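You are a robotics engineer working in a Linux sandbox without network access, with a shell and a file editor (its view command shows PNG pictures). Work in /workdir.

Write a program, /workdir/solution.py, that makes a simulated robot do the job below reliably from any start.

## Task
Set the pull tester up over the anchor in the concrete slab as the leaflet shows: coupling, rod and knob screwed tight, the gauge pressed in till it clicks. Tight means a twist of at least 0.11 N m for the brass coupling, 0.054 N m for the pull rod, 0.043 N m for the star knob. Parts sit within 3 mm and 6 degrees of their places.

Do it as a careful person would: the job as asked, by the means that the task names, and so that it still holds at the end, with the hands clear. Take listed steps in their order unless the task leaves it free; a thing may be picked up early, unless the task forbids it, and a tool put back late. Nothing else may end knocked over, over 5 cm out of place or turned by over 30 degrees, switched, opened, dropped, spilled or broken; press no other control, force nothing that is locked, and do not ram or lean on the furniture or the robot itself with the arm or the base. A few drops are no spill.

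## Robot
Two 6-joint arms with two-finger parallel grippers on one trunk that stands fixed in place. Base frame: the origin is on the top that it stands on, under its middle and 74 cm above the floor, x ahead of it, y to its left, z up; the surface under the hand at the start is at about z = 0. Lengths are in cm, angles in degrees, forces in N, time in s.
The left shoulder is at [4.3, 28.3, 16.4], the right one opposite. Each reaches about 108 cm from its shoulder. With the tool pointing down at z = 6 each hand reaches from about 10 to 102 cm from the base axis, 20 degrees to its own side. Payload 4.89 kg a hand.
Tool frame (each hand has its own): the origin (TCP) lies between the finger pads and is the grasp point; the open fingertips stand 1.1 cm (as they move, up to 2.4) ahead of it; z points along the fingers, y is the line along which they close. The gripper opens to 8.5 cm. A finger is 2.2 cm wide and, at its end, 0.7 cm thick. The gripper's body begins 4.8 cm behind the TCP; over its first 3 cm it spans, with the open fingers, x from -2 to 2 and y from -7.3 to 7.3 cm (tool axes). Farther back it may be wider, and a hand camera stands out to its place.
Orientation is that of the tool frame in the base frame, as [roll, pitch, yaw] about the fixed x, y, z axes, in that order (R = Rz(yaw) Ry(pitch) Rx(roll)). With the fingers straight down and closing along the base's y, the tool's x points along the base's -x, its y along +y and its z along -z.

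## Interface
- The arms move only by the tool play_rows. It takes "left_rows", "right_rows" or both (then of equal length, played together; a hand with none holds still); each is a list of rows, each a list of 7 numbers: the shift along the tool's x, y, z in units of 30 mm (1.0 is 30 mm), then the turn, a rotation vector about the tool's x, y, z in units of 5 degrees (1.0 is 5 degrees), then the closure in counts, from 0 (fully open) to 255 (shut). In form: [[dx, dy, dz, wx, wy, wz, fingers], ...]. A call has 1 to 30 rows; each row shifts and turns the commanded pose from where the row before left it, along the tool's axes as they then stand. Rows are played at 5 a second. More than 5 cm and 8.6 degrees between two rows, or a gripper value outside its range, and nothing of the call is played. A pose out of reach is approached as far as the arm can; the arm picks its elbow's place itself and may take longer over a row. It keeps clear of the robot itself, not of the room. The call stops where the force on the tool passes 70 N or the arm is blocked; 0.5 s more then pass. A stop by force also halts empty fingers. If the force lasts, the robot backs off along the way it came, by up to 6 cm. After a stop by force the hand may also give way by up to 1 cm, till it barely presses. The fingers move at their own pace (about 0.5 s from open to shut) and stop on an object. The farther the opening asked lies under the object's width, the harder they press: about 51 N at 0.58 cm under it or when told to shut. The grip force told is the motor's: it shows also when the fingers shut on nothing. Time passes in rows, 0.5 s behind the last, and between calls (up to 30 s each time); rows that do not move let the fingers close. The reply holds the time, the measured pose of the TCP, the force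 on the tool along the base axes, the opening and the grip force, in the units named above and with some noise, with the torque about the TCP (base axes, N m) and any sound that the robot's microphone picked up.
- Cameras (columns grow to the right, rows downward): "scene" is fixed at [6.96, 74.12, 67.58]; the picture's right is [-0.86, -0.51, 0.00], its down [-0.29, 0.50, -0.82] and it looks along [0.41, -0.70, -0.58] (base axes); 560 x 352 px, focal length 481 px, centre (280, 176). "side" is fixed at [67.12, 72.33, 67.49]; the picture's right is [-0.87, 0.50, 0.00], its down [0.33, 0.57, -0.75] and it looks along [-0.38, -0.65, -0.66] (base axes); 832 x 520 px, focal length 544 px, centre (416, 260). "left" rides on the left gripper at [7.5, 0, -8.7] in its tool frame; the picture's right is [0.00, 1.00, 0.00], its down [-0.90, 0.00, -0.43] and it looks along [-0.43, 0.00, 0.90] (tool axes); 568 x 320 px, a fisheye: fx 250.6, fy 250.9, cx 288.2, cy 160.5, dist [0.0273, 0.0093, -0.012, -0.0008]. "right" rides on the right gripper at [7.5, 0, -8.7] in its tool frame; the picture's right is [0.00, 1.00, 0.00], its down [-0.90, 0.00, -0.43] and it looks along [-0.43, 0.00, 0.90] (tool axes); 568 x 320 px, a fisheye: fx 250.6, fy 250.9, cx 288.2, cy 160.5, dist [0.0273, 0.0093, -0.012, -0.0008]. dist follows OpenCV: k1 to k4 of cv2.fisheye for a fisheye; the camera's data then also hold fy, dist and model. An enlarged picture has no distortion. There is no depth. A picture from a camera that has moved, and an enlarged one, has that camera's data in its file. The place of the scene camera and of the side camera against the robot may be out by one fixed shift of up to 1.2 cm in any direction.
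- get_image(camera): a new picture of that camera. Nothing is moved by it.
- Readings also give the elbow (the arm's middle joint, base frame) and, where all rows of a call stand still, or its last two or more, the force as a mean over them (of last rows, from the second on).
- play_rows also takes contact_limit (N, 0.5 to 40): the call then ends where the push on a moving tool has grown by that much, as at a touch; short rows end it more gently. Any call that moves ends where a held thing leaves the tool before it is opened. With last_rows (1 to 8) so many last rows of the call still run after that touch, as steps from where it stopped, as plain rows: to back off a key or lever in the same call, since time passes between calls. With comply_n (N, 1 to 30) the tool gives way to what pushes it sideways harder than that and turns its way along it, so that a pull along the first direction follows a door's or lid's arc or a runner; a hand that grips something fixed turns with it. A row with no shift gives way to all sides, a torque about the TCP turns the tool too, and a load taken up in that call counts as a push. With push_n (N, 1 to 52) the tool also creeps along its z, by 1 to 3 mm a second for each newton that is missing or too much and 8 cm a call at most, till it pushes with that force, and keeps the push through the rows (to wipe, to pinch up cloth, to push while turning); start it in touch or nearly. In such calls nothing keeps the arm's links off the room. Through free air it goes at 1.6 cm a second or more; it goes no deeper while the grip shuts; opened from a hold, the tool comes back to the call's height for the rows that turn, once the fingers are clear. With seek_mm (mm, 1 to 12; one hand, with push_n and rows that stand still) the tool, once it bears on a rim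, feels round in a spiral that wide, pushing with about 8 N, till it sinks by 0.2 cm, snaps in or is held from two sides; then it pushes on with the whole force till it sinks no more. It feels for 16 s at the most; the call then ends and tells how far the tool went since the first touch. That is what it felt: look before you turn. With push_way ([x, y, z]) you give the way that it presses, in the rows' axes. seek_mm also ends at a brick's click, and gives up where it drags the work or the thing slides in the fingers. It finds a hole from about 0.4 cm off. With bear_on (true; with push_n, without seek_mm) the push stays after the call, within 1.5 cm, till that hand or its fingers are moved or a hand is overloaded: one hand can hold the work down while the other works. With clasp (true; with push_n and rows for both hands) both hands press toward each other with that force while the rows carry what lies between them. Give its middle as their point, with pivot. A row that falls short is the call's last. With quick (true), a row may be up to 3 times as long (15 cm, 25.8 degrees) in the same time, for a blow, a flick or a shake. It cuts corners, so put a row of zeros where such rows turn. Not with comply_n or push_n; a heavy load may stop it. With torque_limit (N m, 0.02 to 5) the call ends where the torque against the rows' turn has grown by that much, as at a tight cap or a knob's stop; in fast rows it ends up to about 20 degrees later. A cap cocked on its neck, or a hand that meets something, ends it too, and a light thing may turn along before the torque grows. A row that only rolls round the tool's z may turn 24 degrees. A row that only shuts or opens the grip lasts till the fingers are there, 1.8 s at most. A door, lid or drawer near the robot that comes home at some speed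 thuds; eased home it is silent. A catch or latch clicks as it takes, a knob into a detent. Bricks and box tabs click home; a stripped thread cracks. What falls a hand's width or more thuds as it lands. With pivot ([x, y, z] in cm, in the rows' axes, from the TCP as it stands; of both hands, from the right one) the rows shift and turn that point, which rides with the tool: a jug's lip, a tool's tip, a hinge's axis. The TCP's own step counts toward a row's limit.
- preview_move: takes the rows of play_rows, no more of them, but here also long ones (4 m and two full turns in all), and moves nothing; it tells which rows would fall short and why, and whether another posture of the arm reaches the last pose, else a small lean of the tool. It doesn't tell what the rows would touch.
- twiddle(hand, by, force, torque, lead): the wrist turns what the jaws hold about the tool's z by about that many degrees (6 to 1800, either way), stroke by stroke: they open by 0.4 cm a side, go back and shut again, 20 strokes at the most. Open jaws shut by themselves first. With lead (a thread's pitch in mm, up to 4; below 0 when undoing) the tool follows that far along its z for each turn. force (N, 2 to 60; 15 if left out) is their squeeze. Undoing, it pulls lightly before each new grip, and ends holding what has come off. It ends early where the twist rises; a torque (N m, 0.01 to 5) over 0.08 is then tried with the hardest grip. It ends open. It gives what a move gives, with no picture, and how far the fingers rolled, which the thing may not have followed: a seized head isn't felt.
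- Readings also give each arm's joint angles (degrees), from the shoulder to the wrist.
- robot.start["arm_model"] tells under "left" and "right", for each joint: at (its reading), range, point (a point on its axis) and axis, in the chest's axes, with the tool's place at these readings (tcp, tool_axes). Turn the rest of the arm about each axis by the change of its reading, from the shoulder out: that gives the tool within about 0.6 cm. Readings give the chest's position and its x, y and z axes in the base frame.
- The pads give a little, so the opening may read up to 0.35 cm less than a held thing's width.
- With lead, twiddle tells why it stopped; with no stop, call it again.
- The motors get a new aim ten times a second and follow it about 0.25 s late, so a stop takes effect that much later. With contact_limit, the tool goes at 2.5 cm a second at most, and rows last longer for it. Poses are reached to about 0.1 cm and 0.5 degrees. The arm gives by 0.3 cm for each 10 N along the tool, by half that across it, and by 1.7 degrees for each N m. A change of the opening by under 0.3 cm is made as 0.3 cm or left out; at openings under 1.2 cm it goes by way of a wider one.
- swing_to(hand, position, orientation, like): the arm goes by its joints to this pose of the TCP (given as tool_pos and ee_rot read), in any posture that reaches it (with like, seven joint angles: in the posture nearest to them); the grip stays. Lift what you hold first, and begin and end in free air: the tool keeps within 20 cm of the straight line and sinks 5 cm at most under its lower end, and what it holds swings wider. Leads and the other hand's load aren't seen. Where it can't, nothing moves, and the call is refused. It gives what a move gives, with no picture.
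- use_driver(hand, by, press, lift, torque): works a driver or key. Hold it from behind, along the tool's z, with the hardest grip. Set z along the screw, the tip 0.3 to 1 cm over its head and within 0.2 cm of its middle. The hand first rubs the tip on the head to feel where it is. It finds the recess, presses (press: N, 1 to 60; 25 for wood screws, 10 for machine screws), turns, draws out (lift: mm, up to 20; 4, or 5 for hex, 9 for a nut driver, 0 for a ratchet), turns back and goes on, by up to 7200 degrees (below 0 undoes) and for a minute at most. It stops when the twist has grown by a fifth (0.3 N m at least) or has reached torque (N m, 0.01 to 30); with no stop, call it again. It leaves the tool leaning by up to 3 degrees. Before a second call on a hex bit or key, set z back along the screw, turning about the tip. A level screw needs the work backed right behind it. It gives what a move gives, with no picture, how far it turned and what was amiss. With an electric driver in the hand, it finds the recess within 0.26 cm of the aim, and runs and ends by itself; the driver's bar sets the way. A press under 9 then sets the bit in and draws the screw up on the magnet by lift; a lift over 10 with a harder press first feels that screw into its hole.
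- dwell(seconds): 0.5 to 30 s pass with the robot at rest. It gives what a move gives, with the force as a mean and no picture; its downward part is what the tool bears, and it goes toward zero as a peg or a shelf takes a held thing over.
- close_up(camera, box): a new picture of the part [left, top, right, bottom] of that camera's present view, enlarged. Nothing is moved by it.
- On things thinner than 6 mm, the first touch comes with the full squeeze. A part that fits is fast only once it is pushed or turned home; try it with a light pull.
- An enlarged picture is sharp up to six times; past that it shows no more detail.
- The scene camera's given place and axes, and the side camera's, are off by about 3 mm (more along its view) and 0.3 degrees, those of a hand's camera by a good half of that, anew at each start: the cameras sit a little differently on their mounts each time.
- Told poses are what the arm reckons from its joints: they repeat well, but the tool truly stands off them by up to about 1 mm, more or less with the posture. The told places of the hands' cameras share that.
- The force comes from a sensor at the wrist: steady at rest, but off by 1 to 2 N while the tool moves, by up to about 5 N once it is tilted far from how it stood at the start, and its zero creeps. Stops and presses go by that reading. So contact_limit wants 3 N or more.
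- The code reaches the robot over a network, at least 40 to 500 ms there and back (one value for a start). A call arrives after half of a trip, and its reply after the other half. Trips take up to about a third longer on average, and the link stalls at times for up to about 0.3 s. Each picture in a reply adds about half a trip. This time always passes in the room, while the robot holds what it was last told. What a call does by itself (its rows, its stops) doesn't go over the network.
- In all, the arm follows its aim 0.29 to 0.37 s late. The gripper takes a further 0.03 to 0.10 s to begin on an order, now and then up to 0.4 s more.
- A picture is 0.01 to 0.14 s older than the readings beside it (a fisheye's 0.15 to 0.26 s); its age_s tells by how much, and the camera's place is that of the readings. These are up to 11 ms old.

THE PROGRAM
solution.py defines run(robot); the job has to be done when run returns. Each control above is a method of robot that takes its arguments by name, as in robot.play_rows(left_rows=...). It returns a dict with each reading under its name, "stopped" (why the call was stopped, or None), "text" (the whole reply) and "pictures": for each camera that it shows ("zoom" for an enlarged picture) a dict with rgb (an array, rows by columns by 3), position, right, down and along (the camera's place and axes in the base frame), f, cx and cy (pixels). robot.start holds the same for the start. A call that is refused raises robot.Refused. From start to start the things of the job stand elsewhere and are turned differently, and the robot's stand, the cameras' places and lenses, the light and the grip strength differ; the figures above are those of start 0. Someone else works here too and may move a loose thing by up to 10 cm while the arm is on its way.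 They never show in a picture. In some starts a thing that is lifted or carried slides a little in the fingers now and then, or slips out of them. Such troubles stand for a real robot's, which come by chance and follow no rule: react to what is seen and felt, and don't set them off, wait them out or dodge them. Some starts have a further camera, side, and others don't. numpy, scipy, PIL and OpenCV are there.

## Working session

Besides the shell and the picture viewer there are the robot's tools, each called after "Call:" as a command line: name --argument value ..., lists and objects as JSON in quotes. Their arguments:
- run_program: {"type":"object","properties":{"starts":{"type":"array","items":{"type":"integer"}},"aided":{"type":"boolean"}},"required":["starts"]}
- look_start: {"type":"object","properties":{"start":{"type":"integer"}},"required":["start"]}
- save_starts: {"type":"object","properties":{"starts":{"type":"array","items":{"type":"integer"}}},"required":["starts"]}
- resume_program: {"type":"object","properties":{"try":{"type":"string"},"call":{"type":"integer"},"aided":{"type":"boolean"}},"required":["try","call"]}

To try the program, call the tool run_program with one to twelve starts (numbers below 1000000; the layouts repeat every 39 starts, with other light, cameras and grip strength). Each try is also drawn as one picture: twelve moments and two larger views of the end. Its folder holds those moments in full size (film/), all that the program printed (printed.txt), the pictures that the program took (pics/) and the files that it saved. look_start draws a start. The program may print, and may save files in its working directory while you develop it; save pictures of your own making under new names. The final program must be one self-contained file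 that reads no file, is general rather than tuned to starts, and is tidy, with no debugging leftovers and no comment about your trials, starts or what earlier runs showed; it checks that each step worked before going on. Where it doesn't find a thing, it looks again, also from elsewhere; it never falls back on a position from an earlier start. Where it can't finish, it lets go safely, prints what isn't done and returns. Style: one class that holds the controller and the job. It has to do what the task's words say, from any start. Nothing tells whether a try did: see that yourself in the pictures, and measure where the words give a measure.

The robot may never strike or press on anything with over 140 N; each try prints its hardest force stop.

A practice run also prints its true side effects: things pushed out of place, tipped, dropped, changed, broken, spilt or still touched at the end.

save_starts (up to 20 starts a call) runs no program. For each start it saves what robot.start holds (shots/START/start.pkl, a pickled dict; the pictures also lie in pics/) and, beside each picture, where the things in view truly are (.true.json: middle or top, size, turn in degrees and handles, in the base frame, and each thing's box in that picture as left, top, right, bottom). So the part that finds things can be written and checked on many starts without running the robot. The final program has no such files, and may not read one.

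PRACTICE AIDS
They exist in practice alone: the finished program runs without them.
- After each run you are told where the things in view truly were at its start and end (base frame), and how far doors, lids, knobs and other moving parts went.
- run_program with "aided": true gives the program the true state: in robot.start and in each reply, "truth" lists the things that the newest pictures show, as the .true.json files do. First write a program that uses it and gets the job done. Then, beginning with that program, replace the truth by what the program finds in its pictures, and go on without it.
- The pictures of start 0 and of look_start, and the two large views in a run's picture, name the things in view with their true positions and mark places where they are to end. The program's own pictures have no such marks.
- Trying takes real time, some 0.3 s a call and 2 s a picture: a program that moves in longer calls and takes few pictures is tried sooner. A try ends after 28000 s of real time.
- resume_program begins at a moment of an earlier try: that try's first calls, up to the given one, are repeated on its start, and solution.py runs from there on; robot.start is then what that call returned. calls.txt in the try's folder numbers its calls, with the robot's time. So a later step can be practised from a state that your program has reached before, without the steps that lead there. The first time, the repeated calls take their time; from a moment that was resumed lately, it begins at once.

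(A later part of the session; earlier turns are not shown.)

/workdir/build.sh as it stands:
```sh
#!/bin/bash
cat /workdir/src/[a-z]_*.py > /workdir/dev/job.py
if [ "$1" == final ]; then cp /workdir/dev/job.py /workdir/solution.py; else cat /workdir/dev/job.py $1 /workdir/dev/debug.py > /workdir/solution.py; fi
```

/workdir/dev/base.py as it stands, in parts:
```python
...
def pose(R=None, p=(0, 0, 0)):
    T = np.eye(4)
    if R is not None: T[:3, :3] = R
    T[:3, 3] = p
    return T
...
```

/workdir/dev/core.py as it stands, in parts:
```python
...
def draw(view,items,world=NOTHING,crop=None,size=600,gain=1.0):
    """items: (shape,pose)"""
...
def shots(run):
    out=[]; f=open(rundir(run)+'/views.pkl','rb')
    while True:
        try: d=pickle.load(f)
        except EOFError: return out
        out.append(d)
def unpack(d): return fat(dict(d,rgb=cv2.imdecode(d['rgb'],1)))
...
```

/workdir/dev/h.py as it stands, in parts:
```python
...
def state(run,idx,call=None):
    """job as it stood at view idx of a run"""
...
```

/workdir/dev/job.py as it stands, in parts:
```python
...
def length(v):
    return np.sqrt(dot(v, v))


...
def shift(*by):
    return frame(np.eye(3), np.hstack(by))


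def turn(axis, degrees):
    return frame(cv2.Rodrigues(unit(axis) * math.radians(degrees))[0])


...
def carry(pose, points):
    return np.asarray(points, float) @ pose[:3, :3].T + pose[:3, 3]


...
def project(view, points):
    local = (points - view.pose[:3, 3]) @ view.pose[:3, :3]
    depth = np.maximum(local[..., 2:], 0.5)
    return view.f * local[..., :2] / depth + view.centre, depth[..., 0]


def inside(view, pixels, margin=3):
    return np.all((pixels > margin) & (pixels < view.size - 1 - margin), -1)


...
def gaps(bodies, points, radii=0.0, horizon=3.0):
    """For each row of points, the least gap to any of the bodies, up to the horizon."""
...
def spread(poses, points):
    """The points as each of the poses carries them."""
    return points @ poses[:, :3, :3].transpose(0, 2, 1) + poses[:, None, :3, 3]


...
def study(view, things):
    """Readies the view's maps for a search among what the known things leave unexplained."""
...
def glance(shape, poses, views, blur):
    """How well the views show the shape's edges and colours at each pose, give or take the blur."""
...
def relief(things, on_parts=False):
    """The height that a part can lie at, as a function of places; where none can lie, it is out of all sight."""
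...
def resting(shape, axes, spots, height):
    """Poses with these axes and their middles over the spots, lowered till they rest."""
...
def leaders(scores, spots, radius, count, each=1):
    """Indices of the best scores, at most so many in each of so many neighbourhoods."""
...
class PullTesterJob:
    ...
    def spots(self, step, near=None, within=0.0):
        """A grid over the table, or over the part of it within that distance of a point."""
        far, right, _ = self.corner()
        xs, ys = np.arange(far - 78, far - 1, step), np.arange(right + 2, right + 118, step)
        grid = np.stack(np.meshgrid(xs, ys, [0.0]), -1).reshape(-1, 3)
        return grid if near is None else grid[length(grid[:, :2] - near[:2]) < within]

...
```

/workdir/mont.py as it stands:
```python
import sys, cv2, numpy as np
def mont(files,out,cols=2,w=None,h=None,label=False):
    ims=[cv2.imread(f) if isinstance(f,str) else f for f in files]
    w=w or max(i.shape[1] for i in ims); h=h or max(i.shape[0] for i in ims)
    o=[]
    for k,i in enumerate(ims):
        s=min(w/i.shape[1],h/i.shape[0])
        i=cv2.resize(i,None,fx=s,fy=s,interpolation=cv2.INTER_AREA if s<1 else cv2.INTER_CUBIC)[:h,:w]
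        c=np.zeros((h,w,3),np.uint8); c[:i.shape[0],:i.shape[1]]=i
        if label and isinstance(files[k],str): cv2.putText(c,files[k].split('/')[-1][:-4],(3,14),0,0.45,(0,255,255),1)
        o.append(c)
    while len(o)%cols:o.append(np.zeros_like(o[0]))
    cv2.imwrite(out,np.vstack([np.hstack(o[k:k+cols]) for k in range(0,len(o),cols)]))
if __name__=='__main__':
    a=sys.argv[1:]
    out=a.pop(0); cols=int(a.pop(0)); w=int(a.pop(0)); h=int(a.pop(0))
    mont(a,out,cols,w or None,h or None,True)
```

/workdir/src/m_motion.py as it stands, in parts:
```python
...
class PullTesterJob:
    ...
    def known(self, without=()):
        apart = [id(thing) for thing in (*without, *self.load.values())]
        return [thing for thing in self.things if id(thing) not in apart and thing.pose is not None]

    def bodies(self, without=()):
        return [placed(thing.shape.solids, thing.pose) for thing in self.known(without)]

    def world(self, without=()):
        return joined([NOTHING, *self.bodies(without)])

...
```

```bash
cd /workdir && cat runs/038_start59/log.txt | cut -c1-200; cat dev/core.py; cat src/c_models.py
```

```text
survey  t0 #0
 candidates slab  <32.22 10.54 0.00 t0 y-0>0.53  
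 candidates rod_holder  <34.06 -19.05 0.00 t0 y-7>0.59  
 candidates leg_holder  <24.31 37.69 0.00 t0 y-11>0.56  
 candidates leaflet  <52.25 42.37 -0.00 t0 y-1>0.51  
 calibrate_camera right v15+6  [0.00 0.00 0.08][-0.09 -0.15 -0.17]<32.01 10.48 0.00 t0 y0> 
 calibrate_camera left v21+6  [-0.00 -0.02 0.00][-0.14 0.05 -0.02]<32.01 10.48 0.00 t0 y0> 
 candidates bridge  <28.62 48.69 0.76 t8 y-19>0.47  
 candidates cell  <18.30 -12.98 0.00 t0 y-95>0.56  
 candidates knob  <23.48 -27.86 1.40 t0 y-116>0.58  
 candidates gauge  <45.15 -23.33 2.54 t91 y-101>0.46  
 candidates coupling  <16.63 9.48 0.00 t0 y39>0.59  
 candidates bearing  <52.19 -3.98 0.20 t7 y-161>0.62  
 candidates leg  <43.25 17.88 0.00 t0 y-126>0.54  
 candidates leg  <12.18 16.48 0.00 t0 y142>0.42  
 candidates leg  <23.49 10.25 7.63 t92 y1>0.29  
 examine leg v27+2 False <23.49 10.25 7.63 t92 y1> m0.29<23.95 10.97 7.27 t99 y-168> 
 candidates leg  <35.07 -0.81 0.89 t87 y95>0.33  
 examine leg v29+2 False <35.07 -0.81 0.89 t87 y95> m0.47 
 examine leg v31+2 False <40.29 7.14 7.65 t92 y-177> m0.36<40.59 8.16 6.50 t89 y0> 
 examine leg v33+2 False <23.45 6.78 7.49 t89 y-180> m0.30<23.72 7.88 6.75 t89 y0> 
 candidates leg  <23.68 12.23 7.51 t90 y-2>0.30  
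 examine leg v38+2 False <23.45 13.76 7.47 t90 y-2> m0.51 
 examine leg v40+2 False <23.55 9.69 7.48 t89 y-3> m0.44<23.59 9.73 6.57 t91 y0> 
 candidates leg  <23.55 12.17 7.44 t88 y180>0.30  
 examine leg v42+2 False <23.69 1.62 7.46 t88 y1> m0.33<23.42 10.39 6.38 t17 y140> 
 candidates leg  <31.61 2.05 7.54 t90 y88>0.28  
 examine leg v59+2 False <31.61 2.05 7.54 t90 y88> m0.52 
 candidates leg  <23.42 19.93 6.90 t84 y154>0.28  cpu9
 examine leg v76+2 False <36.32 1.93 7.61 t91 y90> m0.35<30.91 1.92 7.07 t47 y27> 
survey  !! the leg was not found
calls done; cpu 76
import glob,pickle,sys,time,os,json
sys.path.insert(0,'/workdir'); sys.path.insert(0,'/workdir/dev')
from job import *
from mont import mont
np.set_printoptions(precision=3,suppress=True,linewidth=160)
M=build_models()
def load(run): return pickle.load(open(glob.glob(f'/workdir/runs/{run}*/pics.pkl')[0],'rb'))
def told(p): return frame(np.array([p['right'],p['down'],p['along']]).T,p['position'])
def V(p): return make_view(p,told(p),NOTHING)
def slim(v): return dict({k:x for k,x in vars(v).items() if k not in('light','channels','maps','known','depth','levels')})
def fat(d):
    v=make_view(dict(rgb=d['rgb'],f=d['f'],cx=d['centre'][0]+.5,cy=d['centre'][1]+.5),d['pose'],d['blockers'])
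    for k in d:
        if k not in vars(v): setattr(v,k,d[k])
    return v
def draw(view,items,world=NOTHING,crop=None,size=600,gain=1.0):
    """items: (shape,pose)"""
    lo,hi=np.zeros(2),view.size.astype(float)
    if crop is not None:
        c,d=project(view,np.asarray(crop[0],float)); r=crop[1]*view.f/d; lo,hi=c-r,c+r
    s=size/(hi-lo).max()
    A=np.array([[s,0,-lo[0]*s],[0,s,-lo[1]*s]])
    im=cv2.warpAffine(np.ascontiguousarray(view.rgb[:,:,::-1]),A,(size,size),flags=cv2.INTER_CUBIC)
    if gain!=1: im=(255*(im/255.)**gain).astype(np.uint8)
    for sh,T in items:
        o=outline(sh,T,view,obstacles(view,world,carry(T,sh.middle),sh.radius),max(0.5,3/s))
        for u in (o.pixel-lo)*s: cv2.circle(im,(int(round(u[0]*16)),int(round(u[1]*16))),12,(0,255,0),-1,cv2.LINE_AA,4)
    return im
FLAT=np.eye(6)[:,[0,1,5]]
def rings(shape,pairs,centres=((0,0),),reach=0.12,first=1.0,top=16):
    """per-ring residuals: dr,dz"""
    G={}
    for T,v in pairs:
        pix=v.f/length(carry(T,shape.middle)-v.pose[:3,3])
        o=outline(shape,T,v,NOTHING,1.5)
        if not len(o.at): continue
        gap,st=match(v,o,max(2,reach*pix)); J=pull(v,o,T[:3,3])[:,:3]@T[:3,:3]/pix
        L=carry(inverse(T),o.at); C=np.array(centres,float)
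        for l,j,g,s in zip(L,J,gap/pix,st):
            ci=int(np.argmin(length(C-l[:2])-np.where(np.arange(len(C))==0,first,0)))
            d=l[:2]-C[ci]; r=np.hypot(*d)
            G.setdefault((min(ci,1),round(float(r)+0.002,2),round(float(l[2]),2)),[]).append((j[:2]@d/max(r,1e-6),j[2],g,s))
    for k in sorted(sorted(G,key=lambda k:-len(G[k]))[:top]):
        a=np.array(G[k])
        if len(a)<25: continue
        x=np.zeros(2)
        for it in range(8):
            w=a[:,3]/(1+((a[:,2]-a[:,:2]@x)/0.03)**2)
            x=np.linalg.solve((a[:,:2].T*w)@a[:,:2]+0.3*np.eye(2),(a[:,:2].T*w)@a[:,2])
        print(k,len(a),'-> r %.3f z %.3f'%(k[1]+x[0],k[2]+x[1]),'strength %.2f inl %.2f'%(a[:,3].mean(),np.mean((np.abs(a[:,2]-a[:,:2]@x)<0.03)&(a[:,3]>0))))
def plane(v,T,ur,vr,s,step=1,gain=1.0):
    U,W=np.meshgrid(np.arange(ur[0],ur[1],1/s),np.arange(vr[0],vr[1],1/s))
    im=sample(v.rgb,project(v,carry(T,np.stack([U,W,0*U],-1)))[0])[:,:,::-1]
    im=np.ascontiguousarray((255*(im/255.)**gain).astype(np.uint8)); ov=im.copy()
    for a in np.arange(np.ceil(ur[0]/step)*step,ur[1],step):
        x=int(round((a-ur[0])*s)); cv2.line(ov,(x,0),(x,9999),(0,255,0),1); cv2.putText(im,f'{a:g}',(x+2,10),0,0.35,(0,255,255))
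    for a in np.arange(np.ceil(vr[0]/step)*step,vr[1],step):
        y=int(round((a-vr[0])*s)); cv2.line(ov,(0,y),(9999,y),(0,255,0),1); cv2.putText(im,f'{a:g}',(0,y-2),0,0.35,(0,255,255))
    return cv2.addWeighted(im,0.75,ov,0.25,0)
def survey(n):
    D=pickle.load(open(sorted(glob.glob(f'/workdir/runs/*_start{n}/survey.pkl'))[-1],'rb')); return [fat(v) for v in D['views']],D
NAMES={'brass coupling':'coupling','force gauge':'gauge','gauge holder':'rod_holder','hardened washer':'washer','leg and bridge holder':'leg_holder','load cell':'cell','pull rod':'rod','pull tester leaflet':'leaflet','star knob':'knob','tester bridge':'bridge','tester leg':'leg','thrust bearing':'bearing'}
def truths(n):
    out={}
    for f in glob.glob(f'/workdir/shots/{n}/pics/*.true.json'):
        for t in json.load(open(f))['things']:
            if t['name'] in NAMES: out[(NAMES[t['name']],tuple(t['centre']))]=t
    return [Record(kind=k[0],centre=np.array(k[1]),yaw=t['yaw'],tilt=t['tilt']) for k,t in sorted(out.items())]
def start(n): return pickle.load(open(f'/workdir/shots/{n}/start.pkl','rb'))
def true_pose(t):
    sh=M[t.kind]; yaw=t.yaw+(90 if t.kind in('bridge','rod_holder','leg_holder','leaflet') else 0)
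    P=upright(t.centre,yaw)@shift(-sh.middle)
    if t.kind=='bridge': P=shift(-1.35*heading(t.yaw))@P
    return P
def grid(room,step):
    far,right=room[1,0],room[0,1]
    return np.stack(np.meshgrid(np.arange(far-70,far-8,step),np.arange(right+12,right+112,step),[0.]),-1).reshape(-1,3)
def rundir(run): return sorted(glob.glob(f'/workdir/runs/{run}*'))[-1]
def shots(run):
    out=[]; f=open(rundir(run)+'/views.pkl','rb')
    while True:
        try: d=pickle.load(f)
        except EOFError: return out
        out.append(d)
def unpack(d): return fat(dict(d,rgb=cv2.imdecode(d['rgb'],1)))
def calls(run):
    out=[]; f=open(rundir(run)+'/calls.pkl','rb')
    while True:
        try: out.append(pickle.load(f))
        except EOFError: return out

def upright(origin, yaw=0.0): return shift(origin) @ turn(Z, yaw)


# ------------------------------------------------------------------------------------------ models

SOCKET_CIRCLE = 5.4
SLAB_TOP = 6.6
PLATE_TOP = 7.0
SOCKET_TOP = 8.5
STUD_TOP = 7.87
PORT, PORT_ENDS = 6.6, (0.58, 2.5)
FLOOR_TOP = 1.4
PEG = (0.8, -6.6)
ROD_HOLE = (7.8, 7.6)
BASES = ('slab', 'rod_holder', 'leg_holder')
PARTS = ('bridge', 'cell', 'knob', 'gauge', 'coupling', 'rod', 'washer', 'bearing', 'leg', 'leg', 'leg')


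def holder(deep, wide, rail, top, holes):
    return [bar((-deep, deep - 0.01), (0.01 - wide, wide - 0.01), (0, FLOOR_TOP), WOOD, spacing=0.5),
            bar((rail, deep), (-wide, wide), (0, top), WOOD, spacing=0.5),
            *(bore(radius, FLOOR_TOP, top, at, WOOD) for radius, at in holes)]


def build_models():
    """Each thing's shape. It looks the same every period degrees (0: all round).

    It is laid on its side tilted by side, after one of the rolls about its axis. holds are the bands that
    the fingers can take: width, from which height to which, and at which turns and places."""
    spokes = spins(0, 120, 240)
    half_round = [(SOCKET_CIRCLE + 1.15 * math.cos(a), 1.15 * math.sin(a))
                  for a in np.linspace(-np.pi / 2, np.pi / 2, 13)]
    spoke = (*prism([(1.5, -1.15)] + half_round + [(1.5, 1.15)], 0, 1.0, ORANGE),
             [block((0.8, SOCKET_CIRCLE - 0.53), (-1.15, 1.15), (0, 1.0)),
              tube(1.15, 0, 1.0, 0.53, (SOCKET_CIRCLE, 0))])
    socket = lathe([(0.92, PLATE_TOP), (1.38, PLATE_TOP), (1.38, SOCKET_TOP), (1.08, SOCKET_TOP),
                    (0.92, SOCKET_TOP - 0.16)], BLACK, (SOCKET_CIRCLE, 0))
    bracket = [bar((-3.9, 3.9), (9.4, 12.2), (0, 0.35), BLACK, spacing=0.5, trust=0.1),
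               bar((-3.9, 3.9), (9.4, 9.75), (0.35, 3.3), BLACK, spacing=0.5, trust=0.1)]
    board = shift(-9.65, 0, 0.15) @ turn(Y, 30)
    return dict(
        slab=model(
            bar((-9.4, 9.4), (-9.4, 9.4), (0, SLAB_TOP), STONE, spacing=0.5, trust=0.1),
            lathe([(2.4, SLAB_TOP), (7.18, SLAB_TOP), (7.18, PLATE_TOP), (2.4, PLATE_TOP)], STEEL, trust=0.5),
            lathe([(0, SLAB_TOP), (0.8, SLAB_TOP), (0.8, SLAB_TOP + 0.2), (0.6, SLAB_TOP + 0.2), (0.6, STUD_TOP - 0.19),
                   (0.43, STUD_TOP), (0, STUD_TOP)], STEEL),
            *(moved(socket, s) for s in spokes), *(moved(b, turn(Z, a)) for b in bracket for a in (0, 180)),
            extra=[tube(0.75, 0, 1.1, 0, (x, y)) for x in (-2.2, 2.2) for y in (-11.1, 11.1)], period=360),
        rod_holder=model(*holder(10.2, 10.6, 5.2, 2.8, [(0.53, (7.8, -3.0)), (0.65, ROD_HOLE)]),
                         extra=[tube(1.0, 1.3, 2.3, 0, PEG), tube(0.55, 2.2, 3.3, 0, PEG)], period=360),
        leg_holder=model(*holder(9.8, 7.8, 4.6, 3.0, [(0.97, (7.2, y)) for y in (-5.2, 0, 5.2)]), period=360),
        leaflet=model(moved(bar((0, 0.3), (-21, 21), (0, 30.5), WHITE, spacing=1.0), board),
                      extra=[block((0.3, 4), (-21, 21), (2, 28), board), block((-3, 9.7), (-21, 21), (0, 10)),
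                             block((2.5, 9.7), (-21, 21), (10, 20))], period=360),
        coupling=model(
            lathe([(0.6, 0.12), (0.72, 0), (1.52, 0), (1.6, 0.08), (1.6, 0.42), (1.52, 0.5), (1.3, 0.5), (1.3, 3.3),
                   (1.2, 3.4), (0.72, 3.4), (0.6, 3.28)], BRASS), period=0, side=96, holds=[(2.6, 0.6, 3.3, SPINS)]),
        rod=model(
            lathe([(0, 0), (0.45, 0), (0.58, 0.15), (0.58, 1.0), (0.92, 1.0), (1.0, 1.08), (1.0, 2.12), (0.92, 2.2),
                   (0.58, 2.2), (0.51, 6.85), (0.58, 6.9), (0.58, 10.45), (0.42, 10.65), (0, 10.65)], STEEL),
            period=0, side=93, holds=[(1.16, 6.9, 10.4, SPINS)]),
        leg=model(
            lathe([(0, 0), (0.75, 0), (0.9, 0.15), (0.9, 5.45), (0.5, 5.45), (0.5, 6.1), (0.3, 6.35), (0, 6.35)],
                  STEEL), period=0, side=90, holds=[(1.8, 0.2, 5.4, SPINS)]),
        bridge=model(
            lathe([(0.65, 0), (2.45, 0), (2.45, 1.0), (2.2, 1.0), (2.2, 2.12), (2.12, 2.2), (0.65, 2.2)], ORANGE),
            *(moved(spoke, s) for s in spokes),
            *(moved(bore(0.53, 0, 1.0, (SOCKET_CIRCLE, 0), ORANGE), s) for s in spokes),
            period=120, side=72, rolls=spins(60, 180, 300),
            holds=[(4.4, 1.0, 2.1, SPINS),
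                   (2.3, 0, 1.0, np.vstack([s @ shift(4.7, 0, 0) @ spins(0, 180) for s in spokes]))]),
        cell=model(
            lathe([(0.68, 0), (2.4, 0), (2.5, 0.1), (2.5, 2.7), (2.4, 2.8), (0.68, 2.8)], BLUE),
            bar((2.3, PORT - 0.7), (-0.67, 0.67), (0.85, 2.08), STEEL),
            lathe([(0.46, 0.58), (1.0, 0.58), (1.0, 2.5), (0.65, 2.5), (0.46, 2.27)], BRASS, (PORT, 0)),
            period=360, middle_x=2.55, side=90, rolls=spins(77, -77),
            holds=[(5.0, 0.1, 2.7, SPINS), (2.0, *PORT_ENDS, shift(PORT, 0, 0) @ spins(0, 180))]),
        bearing=model(
            lathe([(0.66, 0.09), (0.75, 0), (1.6, 0), (1.6, 0.35), (1.5, 0.35), (1.5, 0.75), (1.6, 0.75), (1.6, 1.1),
                   (0.75, 1.1), (0.66, 1.01)], [STEEL] * 4 + [BRASS] + [STEEL] * 5), period=0, side=90,
            holds=[(3.2, 0, 1.1, SPINS)]),
        washer=model(lathe([(0.66, 0), (1.5, 0), (1.5, 0.3), (0.66, 0.3)], BLACK), period=0, side=90,
                     holds=[(3.0, 0, 0.3, SPINS)]),
        knob=model(
            lathe([(0.6, 0), (1.3, 0), (1.3, 1.2), (2.35, 1.4), (2.55, 1.6), (2.55, 2.85), (2.3, 3.1), (0.6, 3.1)],
                  BLACK, lobes=(0, 0, 0, 0.23, 0.25, 0.25, 0.225, 0)),
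            extra=[tube(0.55, 1.55, 2.9, 0, 2.22 * heading(a)[:2]) for a in range(0, 360, 60)], period=60,
            side=90, rolls=SPINS[2::4], holds=[(5.05, 1.6, 2.85, SPINS[::4]), (5.6, 1.6, 2.85, SPINS[2::4])]),
        gauge=model(
            lathe([(0, 0), (0.32, 0), (0.45, 0.15), (0.45, 1.2), (0.75, 1.2), (0.75, 2.0), (2.3, 2.0), (2.47, 2.2),
                   (2.47, 3.85), (2.35, 4.0), (2.2, 4.0), (0, 4.0)], [BRASS] * 5 + [STEEL] * 5 + [WHITE]),
            period=0, side=90, holds=[(4.94, 2.2, 3.85, SPINS)]))
```

```bash
cd /workdir && cat src/b_shapes.py src/d_vision.py
```

```text
# ------------------------------------------------------------------------------------------ shapes

STEEL, BRASS, ORANGE, BLUE, BLACK, WHITE, WOOD, STONE = range(8)
SIGHTS = np.array([math.sqrt(1 - z * z) * heading(137.5 * i) + z * Z
                   for i, z in enumerate(np.linspace(0.995, -0.995, 150))])


def tube(radius, low, high, hole=0.0, at=(0, 0)):
    """A solid as (pose, half sizes, hole); a tube has a y size of 0."""
    return shift(at, (low + high) / 2), (radius, 0.0, (high - low) / 2), hole


def block(xs, ys, zs, pose=np.eye(4)):
    spans = np.array([xs, ys, zs], float)
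    return pose @ shift(spans.mean(1)), np.abs(spans[:, 1] - spans[:, 0]) / 2, 0.0


def pack(solids):
    poses, halves, holes = zip(*solids)
    return Record(pose=np.array(poses), half=np.array(halves, float), hole=np.array(holes, float))


def placed(solids, pose):
    return Record(pose=pose @ solids.pose, half=solids.half, hole=solids.hole)


def chosen(record, keep):
    return Record(**{key: value[keep] for key, value in vars(record).items()})


def joined(records):
    return Record(**{key: np.concatenate([vars(r)[key] for r in records]) for key in vars(records[0])})


def into(solids, points):
    """Points in the frame of each solid, as (solid, point, xyz)."""
    return (points[None] - solids.pose[:, None, :3, 3]) @ solids.pose[:, :3, :3]


def distances(solids, points):
    """Signed distance from each solid to each point."""
    local = into(solids, points)
    over = np.abs(local) - solids.half[:, None]
    ring = solids.half[:, 1] == 0
    radius = np.hypot(local[ring, :, 0], local[ring, :, 1])
    hole = np.where(solids.hole[ring] > 0, solids.hole[ring], -99)
    over[ring, :, 0] = np.maximum(radius - solids.half[ring, :1], hole[:, None] - radius)
    over[ring, :, 1] = -99
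    return length(np.maximum(over, 0)) + np.minimum(over.max(-1), 0)


def distance(solids, points):
    return distances(solids, points).min(0, initial=99.0)


def cover(solids, points, eye, skin=0.03):
    """For each point, the share of its way to the eye at which that way leaves the last solid; 0 if it is free."""
    if not len(solids.hole) or not len(points):
        return np.zeros(len(points))
    start = into(solids, points)
    ray = into(solids, eye[None]) - start
    ray[np.abs(ray) < 1e-9] = 1e-9
    half = np.maximum(solids.half - skin, 0.01)[:, None]
    ring = solids.half[:, 1] == 0
    half[ring, :, 1] = half[ring, :, 0]
    a, b = (-half - start) / ray, (half - start) / ray
    enter, leave = np.minimum(a, b).max(-1).clip(0), np.maximum(a, b).min(-1).clip(None, 1)
    flat, way = start[ring, :, :2], ray[ring, :, :2]
    rate = dot(way, way)
    nearest = -dot(flat, way) / rate
    miss = dot(flat, flat) - nearest ** 2 * rate
    outer = np.sqrt(np.maximum(half[ring, :, 0] ** 2 - miss, 0) / rate)
    hole = np.where(solids.hole[ring] > 0, solids.hole[ring] + skin, 0)[:, None]
    inner = np.sqrt(np.maximum(hole ** 2 - miss, 0) / rate)
    enter[ring], leave[ring] = np.maximum(enter[ring], nearest - outer), np.minimum(leave[ring], nearest + outer)
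    blocked = leave > enter
    blocked[ring] &= (enter[ring] < nearest - inner) | (leave[ring] > nearest + inner)
    return (leave * blocked).max(0)


def hidden(solids, points, eye, skin=0.03):
    return cover(solids, points, eye, skin) > 0


def loft(outlines, colours, closed=False, spacing=0.2, trust=1.0):
    """Edge and face samples of the surface that runs through a row of counterclockwise outlines."""
    here = np.array(outlines, float)
    there = np.roll(here, -1, 0)
    ahead, beyond = np.roll(here, -1, 1), np.roll(there, -1, 1)
    twice = np.cross(beyond - here, there - ahead)
    normal, area = unit(twice), length(twice) / 2
    level = np.broadcast_to(np.arange(len(here))[:, None], area.shape)
    real = (level < len(here) - 1) | closed
    edges = []
    for start, end, other, keep in ((here, ahead, np.roll(normal, 1, 0), real & np.roll(real, 1, 0)),
                                    (here, there, np.roll(normal, 1, 1), real)):
        start, way, first, second = start[keep], (end - start)[keep], normal[keep], other[keep]
        count = np.ceil(length(way) / spacing).astype(int).clip(1)
        owner = np.repeat(np.arange(len(count)), count)
        along = (np.arange(len(owner)) - (np.cumsum(count) - count)[owner] + 0.5) / count[owner]
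        bend = dot(np.cross(second, first), unit(way)) * (-1 if end is ahead else 1)
        edges.append(chosen(Record(at=start[owner] + along[:, None] * way[owner], way=unit(way)[owner],
                                   first=first[owner], second=second[owner], bend=bend[owner],
                                   size=(length(way) / count)[owner] * trust), np.abs(bend[owner]) > 1e-3))
    random = np.random.default_rng(0)
    odds = (area * real).ravel()
    pick = random.choice(area.size, min(400, int(odds.sum() / spacing ** 2 / 3) + 8), p=odds / odds.sum())
    u, v = random.uniform(0.1, 0.9, (2, len(pick), 1))
    a, b, c, d = (corner.reshape(-1, 3)[pick] for corner in (here, ahead, there, beyond))
    faces = Record(at=(a + u * (b - a)) * (1 - v) + (c + u * (d - c)) * v, normal=normal.reshape(-1, 3)[pick],
                   colour=np.resize(colours, len(here))[level.ravel()[pick]])
    return joined(edges), faces


def lathe(profile, colours, at=(0, 0), lobes=(), **options):
    """A turned piece. The profile (radius, height) runs from the bottom's middle round to the top's."""
    steps = 72 if lobes or max(r for r, _ in profile) > 1.4 else 36
    angle = np.arange(steps) * 2 * np.pi / steps
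    outlines, solids = [], []
    for index, (radius, height) in enumerate(profile):
        radius = max(radius, 1e-3) + (lobes[index] * np.cos(6 * angle) if lobes else 0)
        outlines.append(np.stack([at[0] + radius * np.cos(angle), at[1] + radius * np.sin(angle),
                                  np.full(steps, height)], 1))
    hole = min(r for r, _ in profile)
    least = [(r - (lobes[i] if lobes else 0), z) for i, (r, z) in enumerate(profile)]
    for (r0, z0), (r1, z1) in zip(least, least[1:]):
        if z1 > z0 and min(r0, r1) > hole + 0.05:
            low = solids[-1][0][2, 3] - 0.06 + solids[-1][1][2] if solids and min(r0, r1) < solids[-1][1][0] else z0
            solids.append(tube(min(r0, r1), low, z1, hole, at))
    return *loft(outlines, colours, hole > 0, **options), solids


def prism(outline, low, high, colour, **options):
    outline = np.array(outline, float)
    middle = outline * 1e-3 + outline.mean(0) * (1 - 1e-3)
    levels = ((middle, low), (outline, low), (outline, high), (middle, high))
    return loft([np.column_stack([ring, np.full(len(ring), z)]) for ring, z in levels], colour, **options)


def bar(xs, ys, zs, colour, **options):
    corners = [(xs[0], ys[0]), (xs[1], ys[0]), (xs[1], ys[1]), (xs[0], ys[1])]
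    return *prism(corners, *zs, colour, **options), [block(xs, ys, zs)]


def bore(radius, low, high, at, colour):
    """The rims of a hole."""
    profile = [(radius + 0.1, high), (radius, high), (radius, low), (radius + 0.1, low)]
    return *lathe(profile, colour, at)[:2], []


def moved(piece, pose):
    edges, faces, solids = piece
    edges, faces, axes = Record(**vars(edges)), Record(**vars(faces)), pose[:3, :3].T
    edges.at, faces.at, faces.normal = carry(pose, edges.at), carry(pose, faces.at), faces.normal @ axes
    edges.way, edges.first, edges.second = edges.way @ axes, edges.first @ axes, edges.second @ axes
    return edges, faces, [(pose @ where, half, hole) for where, half, hole in solids]


def flush(edges, solids):
    """Which edges of a piece are none of the whole, as another piece carries one of their faces on."""
    beside, other, over = (distance(solids, edges.at + 0.1 * (a * edges.first + b * edges.second)) < -0.05
                           for a, b in ((1, -1), (-1, 1), (1, 1)))
    return (beside | other) & ~over & (edges.bend > 0.9)


def model(*pieces, extra=(), holds=(), rolls=SPINS, middle_x=0.0, **facts):
    edges, faces = joined([p[0] for p in pieces]), joined([p[1] for p in pieces])
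    solids = pack([solid for p in pieces for solid in p[2]] + list(extra))
    edges, faces = (chosen(samples, distance(solids, samples.at) > -0.05) for samples in (edges, faces))
    if holds:
        edges = chosen(edges, ~flush(edges, solids))
    low, high = edges.at.min(0), edges.at.max(0)
    middle = np.array([middle_x, 0.0, (low[2] + high[2]) / 2])
    cells = np.unique(np.round(edges.at / 0.45), axis=0, return_index=True)[1]
    corners = np.unique(np.argmax(edges.at @ SIGHTS.T, 0))
    return Record(edges=edges, faces=faces, solids=solids, middle=middle, height=high[2], hull=edges.at[cells],
                  corners=edges.at[corners[np.unique(np.round(edges.at[corners] / 0.5), axis=0, return_index=True)[1]]],
                  radius=length(edges.at - middle).max(), holds=holds, rolls=rolls, stencils=None, grasps=None, **facts)

# ------------------------------------------------------------------------------------------ vision

NOTHING = chosen(pack([tube(1, 0, 1)]), slice(0))
FLAT, LEVEL = np.eye(6)[:, [0, 1, 5]], np.eye(6)[:, [0, 1, 2, 5]]


def make_view(picture, pose, blockers):
    """A picture ready for fitting; blockers are the robot's own solids as they stood."""
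    light = cv2.GaussianBlur(np.sqrt(picture['rgb'].astype(np.float32) + 12) * 16, (0, 0), 0.8)
    grain = np.median(np.abs(np.diff(light, 2, axis=1))) * 1.5
    return Record(rgb=picture['rgb'], light=light, floor=max(0.35, 1.3 * grain), pose=pose, blockers=blockers,
                  f=picture['f'], centre=np.array([picture['cx'], picture['cy']]) - 0.5,
                  size=np.array(picture['rgb'].shape[1::-1]), maps=None, known=[])


def project(view, points):
    local = (points - view.pose[:3, 3]) @ view.pose[:3, :3]
    depth = np.maximum(local[..., 2:], 0.5)
    return view.f * local[..., :2] / depth + view.centre, depth[..., 0]


def inside(view, pixels, margin=3):
    return np.all((pixels > margin) & (pixels < view.size - 1 - margin), -1)


def sample(image, pixels):
    flat = pixels.reshape(len(pixels), -1, 2).astype(np.float32)
    values = cv2.remap(image, flat, None, cv2.INTER_LINEAR, borderMode=cv2.BORDER_REPLICATE)
    return values.reshape(pixels.shape[:-1] + image.shape[2:])


def in_the_way(solids, eye, point, radius):
    """The solids that may hide something within the radius of the point."""
    offset, way = solids.pose[:, :3, 3] - eye, point - eye
    nearest = np.clip(offset @ way / (way @ way), 0, 1)[:, None] * way
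    return chosen(solids, length(offset - nearest) < radius + length(solids.half))


def outline(shape, pose, view, others=NOTHING, pitch=3.0):
    """The shape's edges as the view should show them, a sample for about every pitch pixels."""
    edges, eye = shape.edges, carry(inverse(pose), view.pose[:3, 3])
    sight = eye - edges.at
    first, second = np.einsum('ij,ij->i', sight, edges.first) > 0, np.einsum('ij,ij->i', sight, edges.second) > 0
    rim, crease = (first != second) & (edges.bend > 0), first & second & (np.abs(edges.bend) > 0.45)
    index = np.nonzero(rim | crease)[0]
    at = carry(pose, edges.at[index])
    pixel, depth = project(view, at)
    way = (project(view, at + 0.01 * edges.way[index] @ pose[:3, :3].T)[0] - pixel) / 0.01
    span = length(way) * edges.size[index] * np.where(rim[index], 1.0, 0.6 * edges.bend[index] ** 2)
    keep = np.nonzero(np.diff(np.floor(np.cumsum(span) / pitch), prepend=0) > 0)[0]
    whole = np.maximum(span[keep], pitch)
    free = ~hidden(shape.solids, edges.at[index[keep]], eye)
    keep, whole = keep[free], whole[free]
    free = inside(view, pixel[keep]) & ~hidden(others, at[keep], view.pose[:3, 3], 0.08)
    keep = keep[free]
    return Record(at=at[keep], pixel=pixel[keep], depth=depth[keep], across=unit(way[keep])[:, ::-1] * (1, -1),
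                  index=index[keep], share=whole[free] / max(whole.sum(), 1e-9))


def find_edges(view, seen, reach):
    """For each sample, the offsets in pixels and the strengths of the picture's edges across it."""
    stride = max(1.0, reach / 12)
    steps = np.arange(-int(reach / stride) - 3, int(reach / stride) + 4) * stride
    along = seen.across[:, ::-1] * (1, -1)
    strip = sample(view.light, seen.pixel[:, None, None] + steps[:, None, None] * seen.across[:, None, None]
                   + np.array([-2, -1, 0, 1, 2])[:, None] * stride * along[:, None, None])
    middle = strip.mean(2)
    slope = np.sqrt(np.mean((middle[:, 2:] - middle[:, :-2]) ** 2, -1)) / 2
    sideways = np.sqrt(np.mean((strip[:, 1:-1, 3:].mean(2) - strip[:, 1:-1, :2].mean(2)) ** 2, -1)) / 3
    before, peak, after = slope[:, 1:-3], slope[:, 2:-2], slope[:, 3:-1]
    sharp = peak - 0.8 * np.minimum(np.minimum(slope[:, :-4], slope[:, 4:]), np.minimum(before, after))
    found = (peak >= before) & (peak > after) & (peak > 1.5 * sideways[:, 2:-2]) & (sharp > view.floor)
    offset = steps[3:-3] + stride * (after - before) / (2 * np.maximum(2 * peak - before - after, 1e-6))
    return offset, np.where(found, sharp / (sharp + 2.5 * view.floor), 0)


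def match(view, seen, reach):
    """Each sample's likeliest edge: its offset in pixels and its strength."""
    offset, strength = find_edges(view, seen, reach)
    best = np.argmax(strength / (1 + (2.5 * offset / reach) ** 2), 1)[:, None]
    return np.take_along_axis(offset, best, 1)[:, 0], np.take_along_axis(strength, best, 1)[:, 0]


def pull(view, seen, centre):
    """How each sample moves across its edge, in pixels, with a shift and a turn about the centre."""
    flat = (seen.pixel - view.centre) / view.f
    local = np.column_stack([seen.across, -dot(seen.across, flat)]) * (view.f / seen.depth)[:, None]
    way = local @ view.pose[:3, :3].T
    return np.hstack([way, np.cross(seen.at - centre, way)])


def obstacles(view, world, point, radius):
    return in_the_way(joined([world, view.blockers]), view.pose[:3, 3], point, radius)


def fit(shape, pose, views, world=NOTHING, reaches=(0.4, 0.25, 0.15, 0.08, 0.05), freedom=np.eye(6), prior=None):
    """Moves the pose, along the columns of freedom, till the shape's edges lie on those in the views.

    prior, if given, maps a pose to the rows and wanted values of further equations on the step."""
    others = [obstacles(v, world, carry(pose, shape.middle), shape.radius + 1) for v in views]
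    for reach in reaches:
        centre = carry(pose, shape.middle)
        rows, gaps, weights, scales = [], [], [], []
        for view, solids in zip(views, others):
            pixels = view.f / length(centre - view.pose[:3, 3])
            seen = outline(shape, pose, view, solids, max(2.0, pixels * min(shape.radius, 5) / 22))
            if len(seen.at):
                gap, strength = match(view, seen, max(2.0, reach * pixels))
                rows.append(pull(view, seen, centre) / pixels)
                gaps.append(gap / pixels)
                weights.append(strength * seen.share * min(1.0, pixels / 30))
                scales.append(np.full(len(gap), max(0.7 / pixels, 0.35 * reach)))
        if not rows:
            break
        rows, gaps, weights, scales = np.vstack(rows), np.hstack(gaps), np.hstack(weights), np.hstack(scales)
        stiff = np.diag([1, 1, 1] + [shape.radius ** 2 / 2] * 3) * 2e-4
        bias = np.zeros(6)
        if prior:
            more, wanted = prior(pose, centre)
            stiff, bias = stiff + more.T @ more, more.T @ wanted
        step = np.zeros(6)
        for loose in (3, 1.5, 1, 1):
            weighted = rows.T * weights / (1 + ((gaps - rows @ step) / scales / loose) ** 2) ** 2
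            step = freedom @ np.linalg.solve(freedom.T @ (weighted @ rows + stiff) @ freedom,
                                             freedom.T @ (weighted @ gaps + bias))
        pose = about(centre, nudge(step)) @ pose
    return pose


def agreement(shape, pose, views, world=NOTHING):
    """The share of the shape's visible edges that the views show, and how many whole views' worth was visible."""
    centre, found, total = carry(pose, shape.middle), 0.0, 0.0
    for view in views:
        pixels = view.f / length(centre - view.pose[:3, 3])
        seen = outline(shape, pose, view, obstacles(view, world, centre, shape.radius),
                       max(2.0, pixels * min(shape.radius, 5) / 30))
        if len(seen.at):
            slack = max(0.9, 0.035 * pixels)
            offset, strength = find_edges(view, seen, 2.5 * slack)
            found += seen.share @ (np.minimum(1.6 * strength, 1) * np.exp(-0.5 * (offset / slack) ** 2)).max(1)
            total += seen.share.sum()
    return found / (total + 0.02), total


def lightness(shape, pose, views, world):
    """How light the shape's visible faces are, as a share of the whole views' lightness."""
    points, normals, shares = carry(pose, shape.faces.at), shape.faces.normal @ pose[:3, :3].T, []
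    for view in views:
        eye, solids = view.pose[:3, 3], joined([world, view.blockers, placed(shape.solids, pose)])
        shown = points[(dot(normals, unit(eye - points)) > 0.3) & ~hidden(solids, points, eye)]
        if len(shown):
            shares.append(np.median(sample(view.light, project(view, shown)[0])) / np.median(view.light))
    return np.mean(shares or [1.0])


def mouth_votes(cell, pose, views, world):
    """Above 0 if the views show the mouth of the cell's port where the pose has it; the port's other end is plain."""
    disc = np.array([PORT * X + radius * heading(angle) for radius in (0.15, 0.35, 0.55, 0.75)
                     for angle in range(0, 360, 30)])
    votes = 0.0
    for view, level, side in ((view, *end) for view in views for end in zip(PORT_ENDS, (-1, 1))):
        points, eye = carry(pose, disc + level * Z), view.pose[:3, 3]
        pixels, facing = project(view, points)[0], side * pose[:3, 2] @ unit(eye - points[0])
        solids = joined([world, view.blockers, placed(cell.solids, pose)])
        if facing > 0.2 and inside(view, pixels).all() and not hidden(solids, points, eye).any():
            light = sample(view.light, pixels).mean(-1)
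            votes += side * facing * np.sign(light.std() / light.mean() - 0.05)
    return votes


def calibrate(shape, pose, views, world):
    """The shift and the turn of the shape from the pose, and the error of the camera's mount, that fit all views."""
    rows, gaps, centre = [], [], carry(pose, shape.height * Z)
    for view in views:
        seen = fit(shape, pose, [view], world, (0.7, 0.6, 0.5, 0.4, 0.3, 0.25, 0.15, 0.08, 0.05, 0.05), LEVEL)
        axes, trust = view.pose[:3, :3], 1.0 if agreement(shape, seen, [view], world)[0] > 0.5 else 0.1
        rows += [trust * np.hstack([np.eye(3), np.zeros((3, 1)), -axes, np.cross(centre - view.pose[:3, 3], axes.T).T]),
                 trust * 10 * np.hstack([0, 0, 0, 1, 0, 0, 0, -axes[2]])]
        step = step_of(inverse(pose) @ seen)
        gaps += [trust * (seen[:3, 3] - pose[:3, 3]), trust * 10 * step[5]]
    rows, stiff = np.vstack(rows), 0.02 / np.array([9, 9, 0.15, 0.1, 0.2, 0.2, 0.5, 0.003, 0.003, 0.003])
    found = np.linalg.solve(rows.T @ rows + np.diag(stiff ** 2), rows.T @ np.hstack(gaps))
    return found[:3], math.degrees(found[3]), nudge(found[4:])


def gaze(eyes, point, facings):
    """Tool poses whose camera sees the point from each eye, clear of the fingers, which lie toward the facing."""
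    along = unit(point - eyes)
    right = unit(np.cross(facings, along))
    poses = np.tile(np.eye(4), (len(eyes), 1, 1))
    poses[:, :3] = np.stack([right, np.cross(along, right), along, eyes], -1)
    return poses @ turn(X, -13) @ inverse(CAMERA)


def camera_pose(picture):
    return frame(np.array([picture['right'], picture['down'], picture['along']], float).T, picture['position'])


def lens_pixels(picture, local):
    """Where a whole picture, plain or fisheye, shows points given in its camera's frame."""
    angle = np.arctan2(length(local[..., :2]), local[..., 2])
    if 'dist' in picture:
        reach = angle * np.polyval([*picture['dist'][::-1], 1], angle.clip(0, 1.3) ** 2)
    else:
        reach = np.tan(angle.clip(0, 1.5))
    return unit(local[..., :2]) * reach[..., None] * picture['f'] + (picture['cx'], picture['cy'])


def table_corner(pictures):
    """The far right corner of the table, where the walls meet it: the top is bluer than they are."""
    xs, ys = np.arange(0, 90, 0.5), np.arange(-86, 5, 0.5)
    ground = np.stack(np.meshgrid(xs, ys, [0.0], indexing='ij'), -1)[:, :, 0]
    steps = np.zeros((2, len(xs), len(ys)))
    for picture in pictures:
        pixels = lens_pixels(picture, carry(inverse(camera_pose(picture)), ground))
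        colour = np.log(sample(picture['rgb'].astype(np.float32), pixels) + 8)
        shown = np.all((pixels > 0) & (pixels < picture['rgb'].shape[1::-1]), -1) & (colour.max(-1) > 3.5)
        blue = np.where(shown, colour[..., 2] - colour[..., 0], np.nan)
        for axis in (0, 1):
            steps[axis] += np.nan_to_num(np.roll(blue, 2, axis) - np.roll(blue, -2, axis)).clip(-0.3, 0.3)
    score = steps[0, :, ::-1].cumsum(1)[:, ::-1] - steps[1].cumsum(0)
    score = np.where(((xs > 55) & (xs < 86))[:, None] & (ys > -83) & (ys < -47), score, -np.inf)
    far, right = np.unravel_index(np.argmax(score), score.shape)
    return xs[far], ys[right]
```

```bash
cd /workdir && ./build.sh && cat > dev/t59.py <<'E'
from h import *
run=sys.argv[1]; S=shots(run); 
J=state(run,27)
leg=J.things[-1]; leg.pose=None
views=[unpack(S[i]) for i in range(15)]
print([ (t.kind, None if t.pose is None else t.pose[:3,3].round(1)) for t in J.things])
others=J.known([leg])
for v in views: study(v,others)
P=np.array([39.2,23.3,0.9])
best=[]
for yaw in range(0,360,10):
    for dx in np.arange(-1,1.1,.25):
        for dy in np.arange(-1,1.1,.25):
            best.append(shift(P+(dx,dy,0))@turn(Z,yaw)@turn(Y,90)@shift(-leg.shape.middle))
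best=np.array(best)
for blur in (0.55,0.27,0.17):
    s=glance(leg.shape,best,views,blur); k=s.argmax(); print(blur,s.max(),carry(best[k],leg.shape.middle),best[k][:3,2])
T=best[k]
ims=[]
for i,v in enumerate(views):
    c,d=project(v,P)
    if inside(v,c[None])[0]:
        ims.append(draw(v,[(leg.shape,T)],J.world([leg]),crop=(P,9),size=300)); print(i,c.round(),v.f/d,glance(leg.shape,T[None],[v],0.17))
mont(ims,'/workdir/v/a.png',4,300,300)
E
python dev/t59.py 038_start59
```

```text
[('slab', array([32. , 10.5,  0. ])), ('rod_holder', array([ 33.9, -19.2,   0. ])), ('leg_holder', array([24.2, 37.8,  0. ])), ('leaflet', array([52.3, 42.5, -0. ])), ('bridge', array([28.6, 48.7,  0.8])), ('cell', array([ 18.3, -13. ,   0. ])), ('knob', array([ 23.5, -27.9,   1.4])), ('gauge', array([ 45.1, -23.3,   2.5])), ('coupling', array([16.6,  9.5,  0. ])), ('rod', array([ 42.5, -12.6,   1.8])), ('washer', array([ 33.9, -25.8,   2.3])), ('bearing', array([52.2, -4. ,  0.2])), ('leg', array([43.3, 17.9,  0. ])), ('leg', array([12.2, 16.5,  0. ])), ('leg', None)]
0.55 0.4841760247648019 [39.45 23.3   0.9 ] [0.866 0.5   0.   ]
0.27 0.5030967874699864 [39.45 23.05  0.9 ] [0.94  0.342 0.   ]
0.17 0.43469220283524934 [38.45 22.8   0.9 ] [-0.94  -0.342  0.   ]
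6 [493. 180.] 13.585509406625517 [0.346]
7 [406. 478.] 12.09751912776026 [0.27]
10 [293. 403.] 12.469094025051445 [0.4]
11 [154. 283.] 13.144138206690078 [0.281]
12 [ 43. 491.] 13.078523832817304 [0.353]
```

View /workdir/v/a.png

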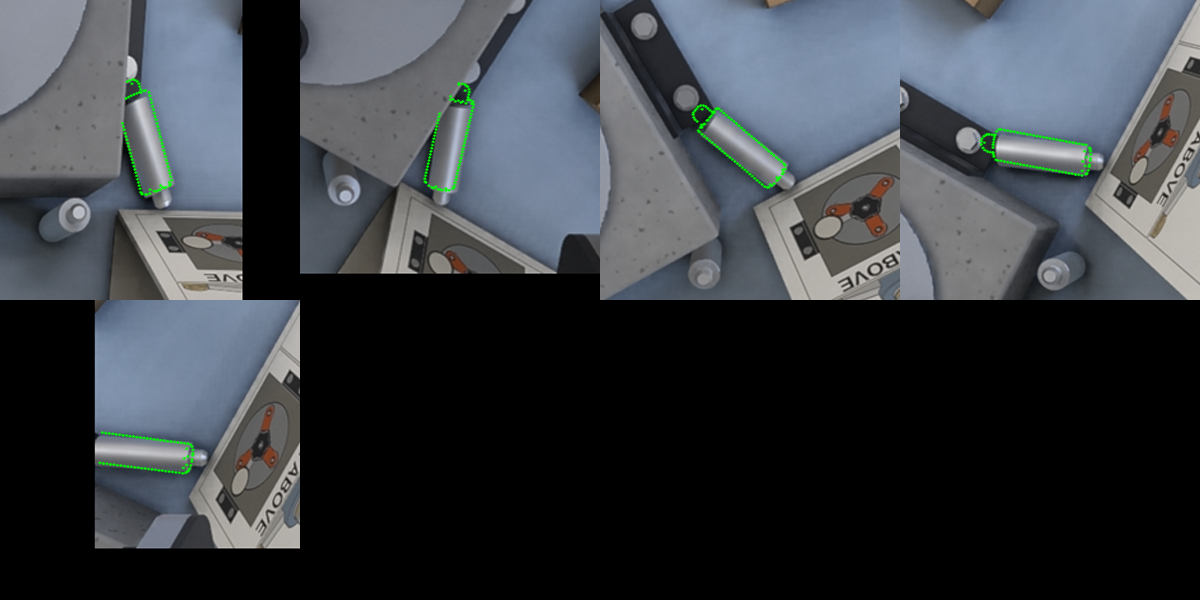

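```bash
cd /workdir && cat >> dev/t59.py <<'E'
shape=leg.shape; height=relief(others); spots=J.spots(0.7); rnd=np.random.default_rng(0)
coarse=min(0.67,shape.radius/6); apart=2.0
def rolled(count,w): return Rotation.from_rotvec(rnd.normal(size=(count,3))*np.radians(w)).as_matrix()
t=time.time()
po=resting(shape,rolled(len(spots),(0,0,999)),spots,height); sc=glance(shape,po,views,coarse); print('t',time.time()-t,len(spots))
L=leaders(sc,spots,apart,200); d=length(spots[L,:2]-P[:2]); print('upright rank',np.nonzero(d<3)[0],sc[L][:12],sc[L][d<3])
for n in (1,2,4,8):
    sp=np.repeat(spots,n,0)
    po=resting(shape,rolled(len(sp),(0,0,999))@turn(Y,90)[:3,:3],sp,height); t=time.time(); sc=glance(shape,po,views,coarse)
    L=leaders(sc,sp,apart,200); d=length(sp[L,:2]-P[:2]); print(n,'lying rank',np.nonzero(d<3)[0],sc[L][:8],sc[L][d<3],time.time()-t)
for yaw in (20,25,30):
  for dx in (0,.2,.4):
    po=resting(shape,(turn(Z,yaw)@turn(Y,90))[None,:3,:3],(P+(dx,0,0))[None],height); print(yaw,dx,po[0,2,3],glance(shape,po,views,0.17),gaps(J.bodies([leg]),spread(po,shape.hull)))
E
python dev/t59.py 038_start59 | tail -15
```

```text
t 0.30005788803100586 18260
upright rank [55 85] [0.268 0.264 0.244 0.232 0.231 0.228 0.228 0.225 0.225 0.222 0.222 0.222] [0.186 0.172]
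1 lying rank [0 1] [0.364 0.348 0.32  0.313 0.304 0.304 0.298 0.296] [0.364 0.348] 0.19989871978759766
2 lying rank [1] [0.378 0.366 0.327 0.321 0.314 0.31  0.308 0.298] [0.366] 0.39822936058044434
4 lying rank [ 0  6 96] [0.476 0.345 0.334 0.332 0.322 0.318 0.315 0.314] [0.476 0.315 0.216] 0.7914371490478516
8 lying rank [  0  16 146] [0.43  0.364 0.35  0.33  0.33  0.328 0.323 0.32 ] [0.43  0.295 0.2  ] 1.6518354415893555
20 0 0.8931634888554936 [0.342] [0.168]
20 0.2 500.2977211629518 [0.] [3.]
20 0.4 500.2977211629518 [0.] [3.]
25 0 0.8931634888554936 [0.338] [0.239]
25 0.2 499.87369697850113 [0.] [3.]
25 0.4 500.2977211629518 [0.] [3.]
30 0 0.8931634888554936 [0.333] [0.309]
30 0.2 0.8931634888554936 [0.382] [0.317]
30 0.4 500.2977211629518 [0.] [3.]
```

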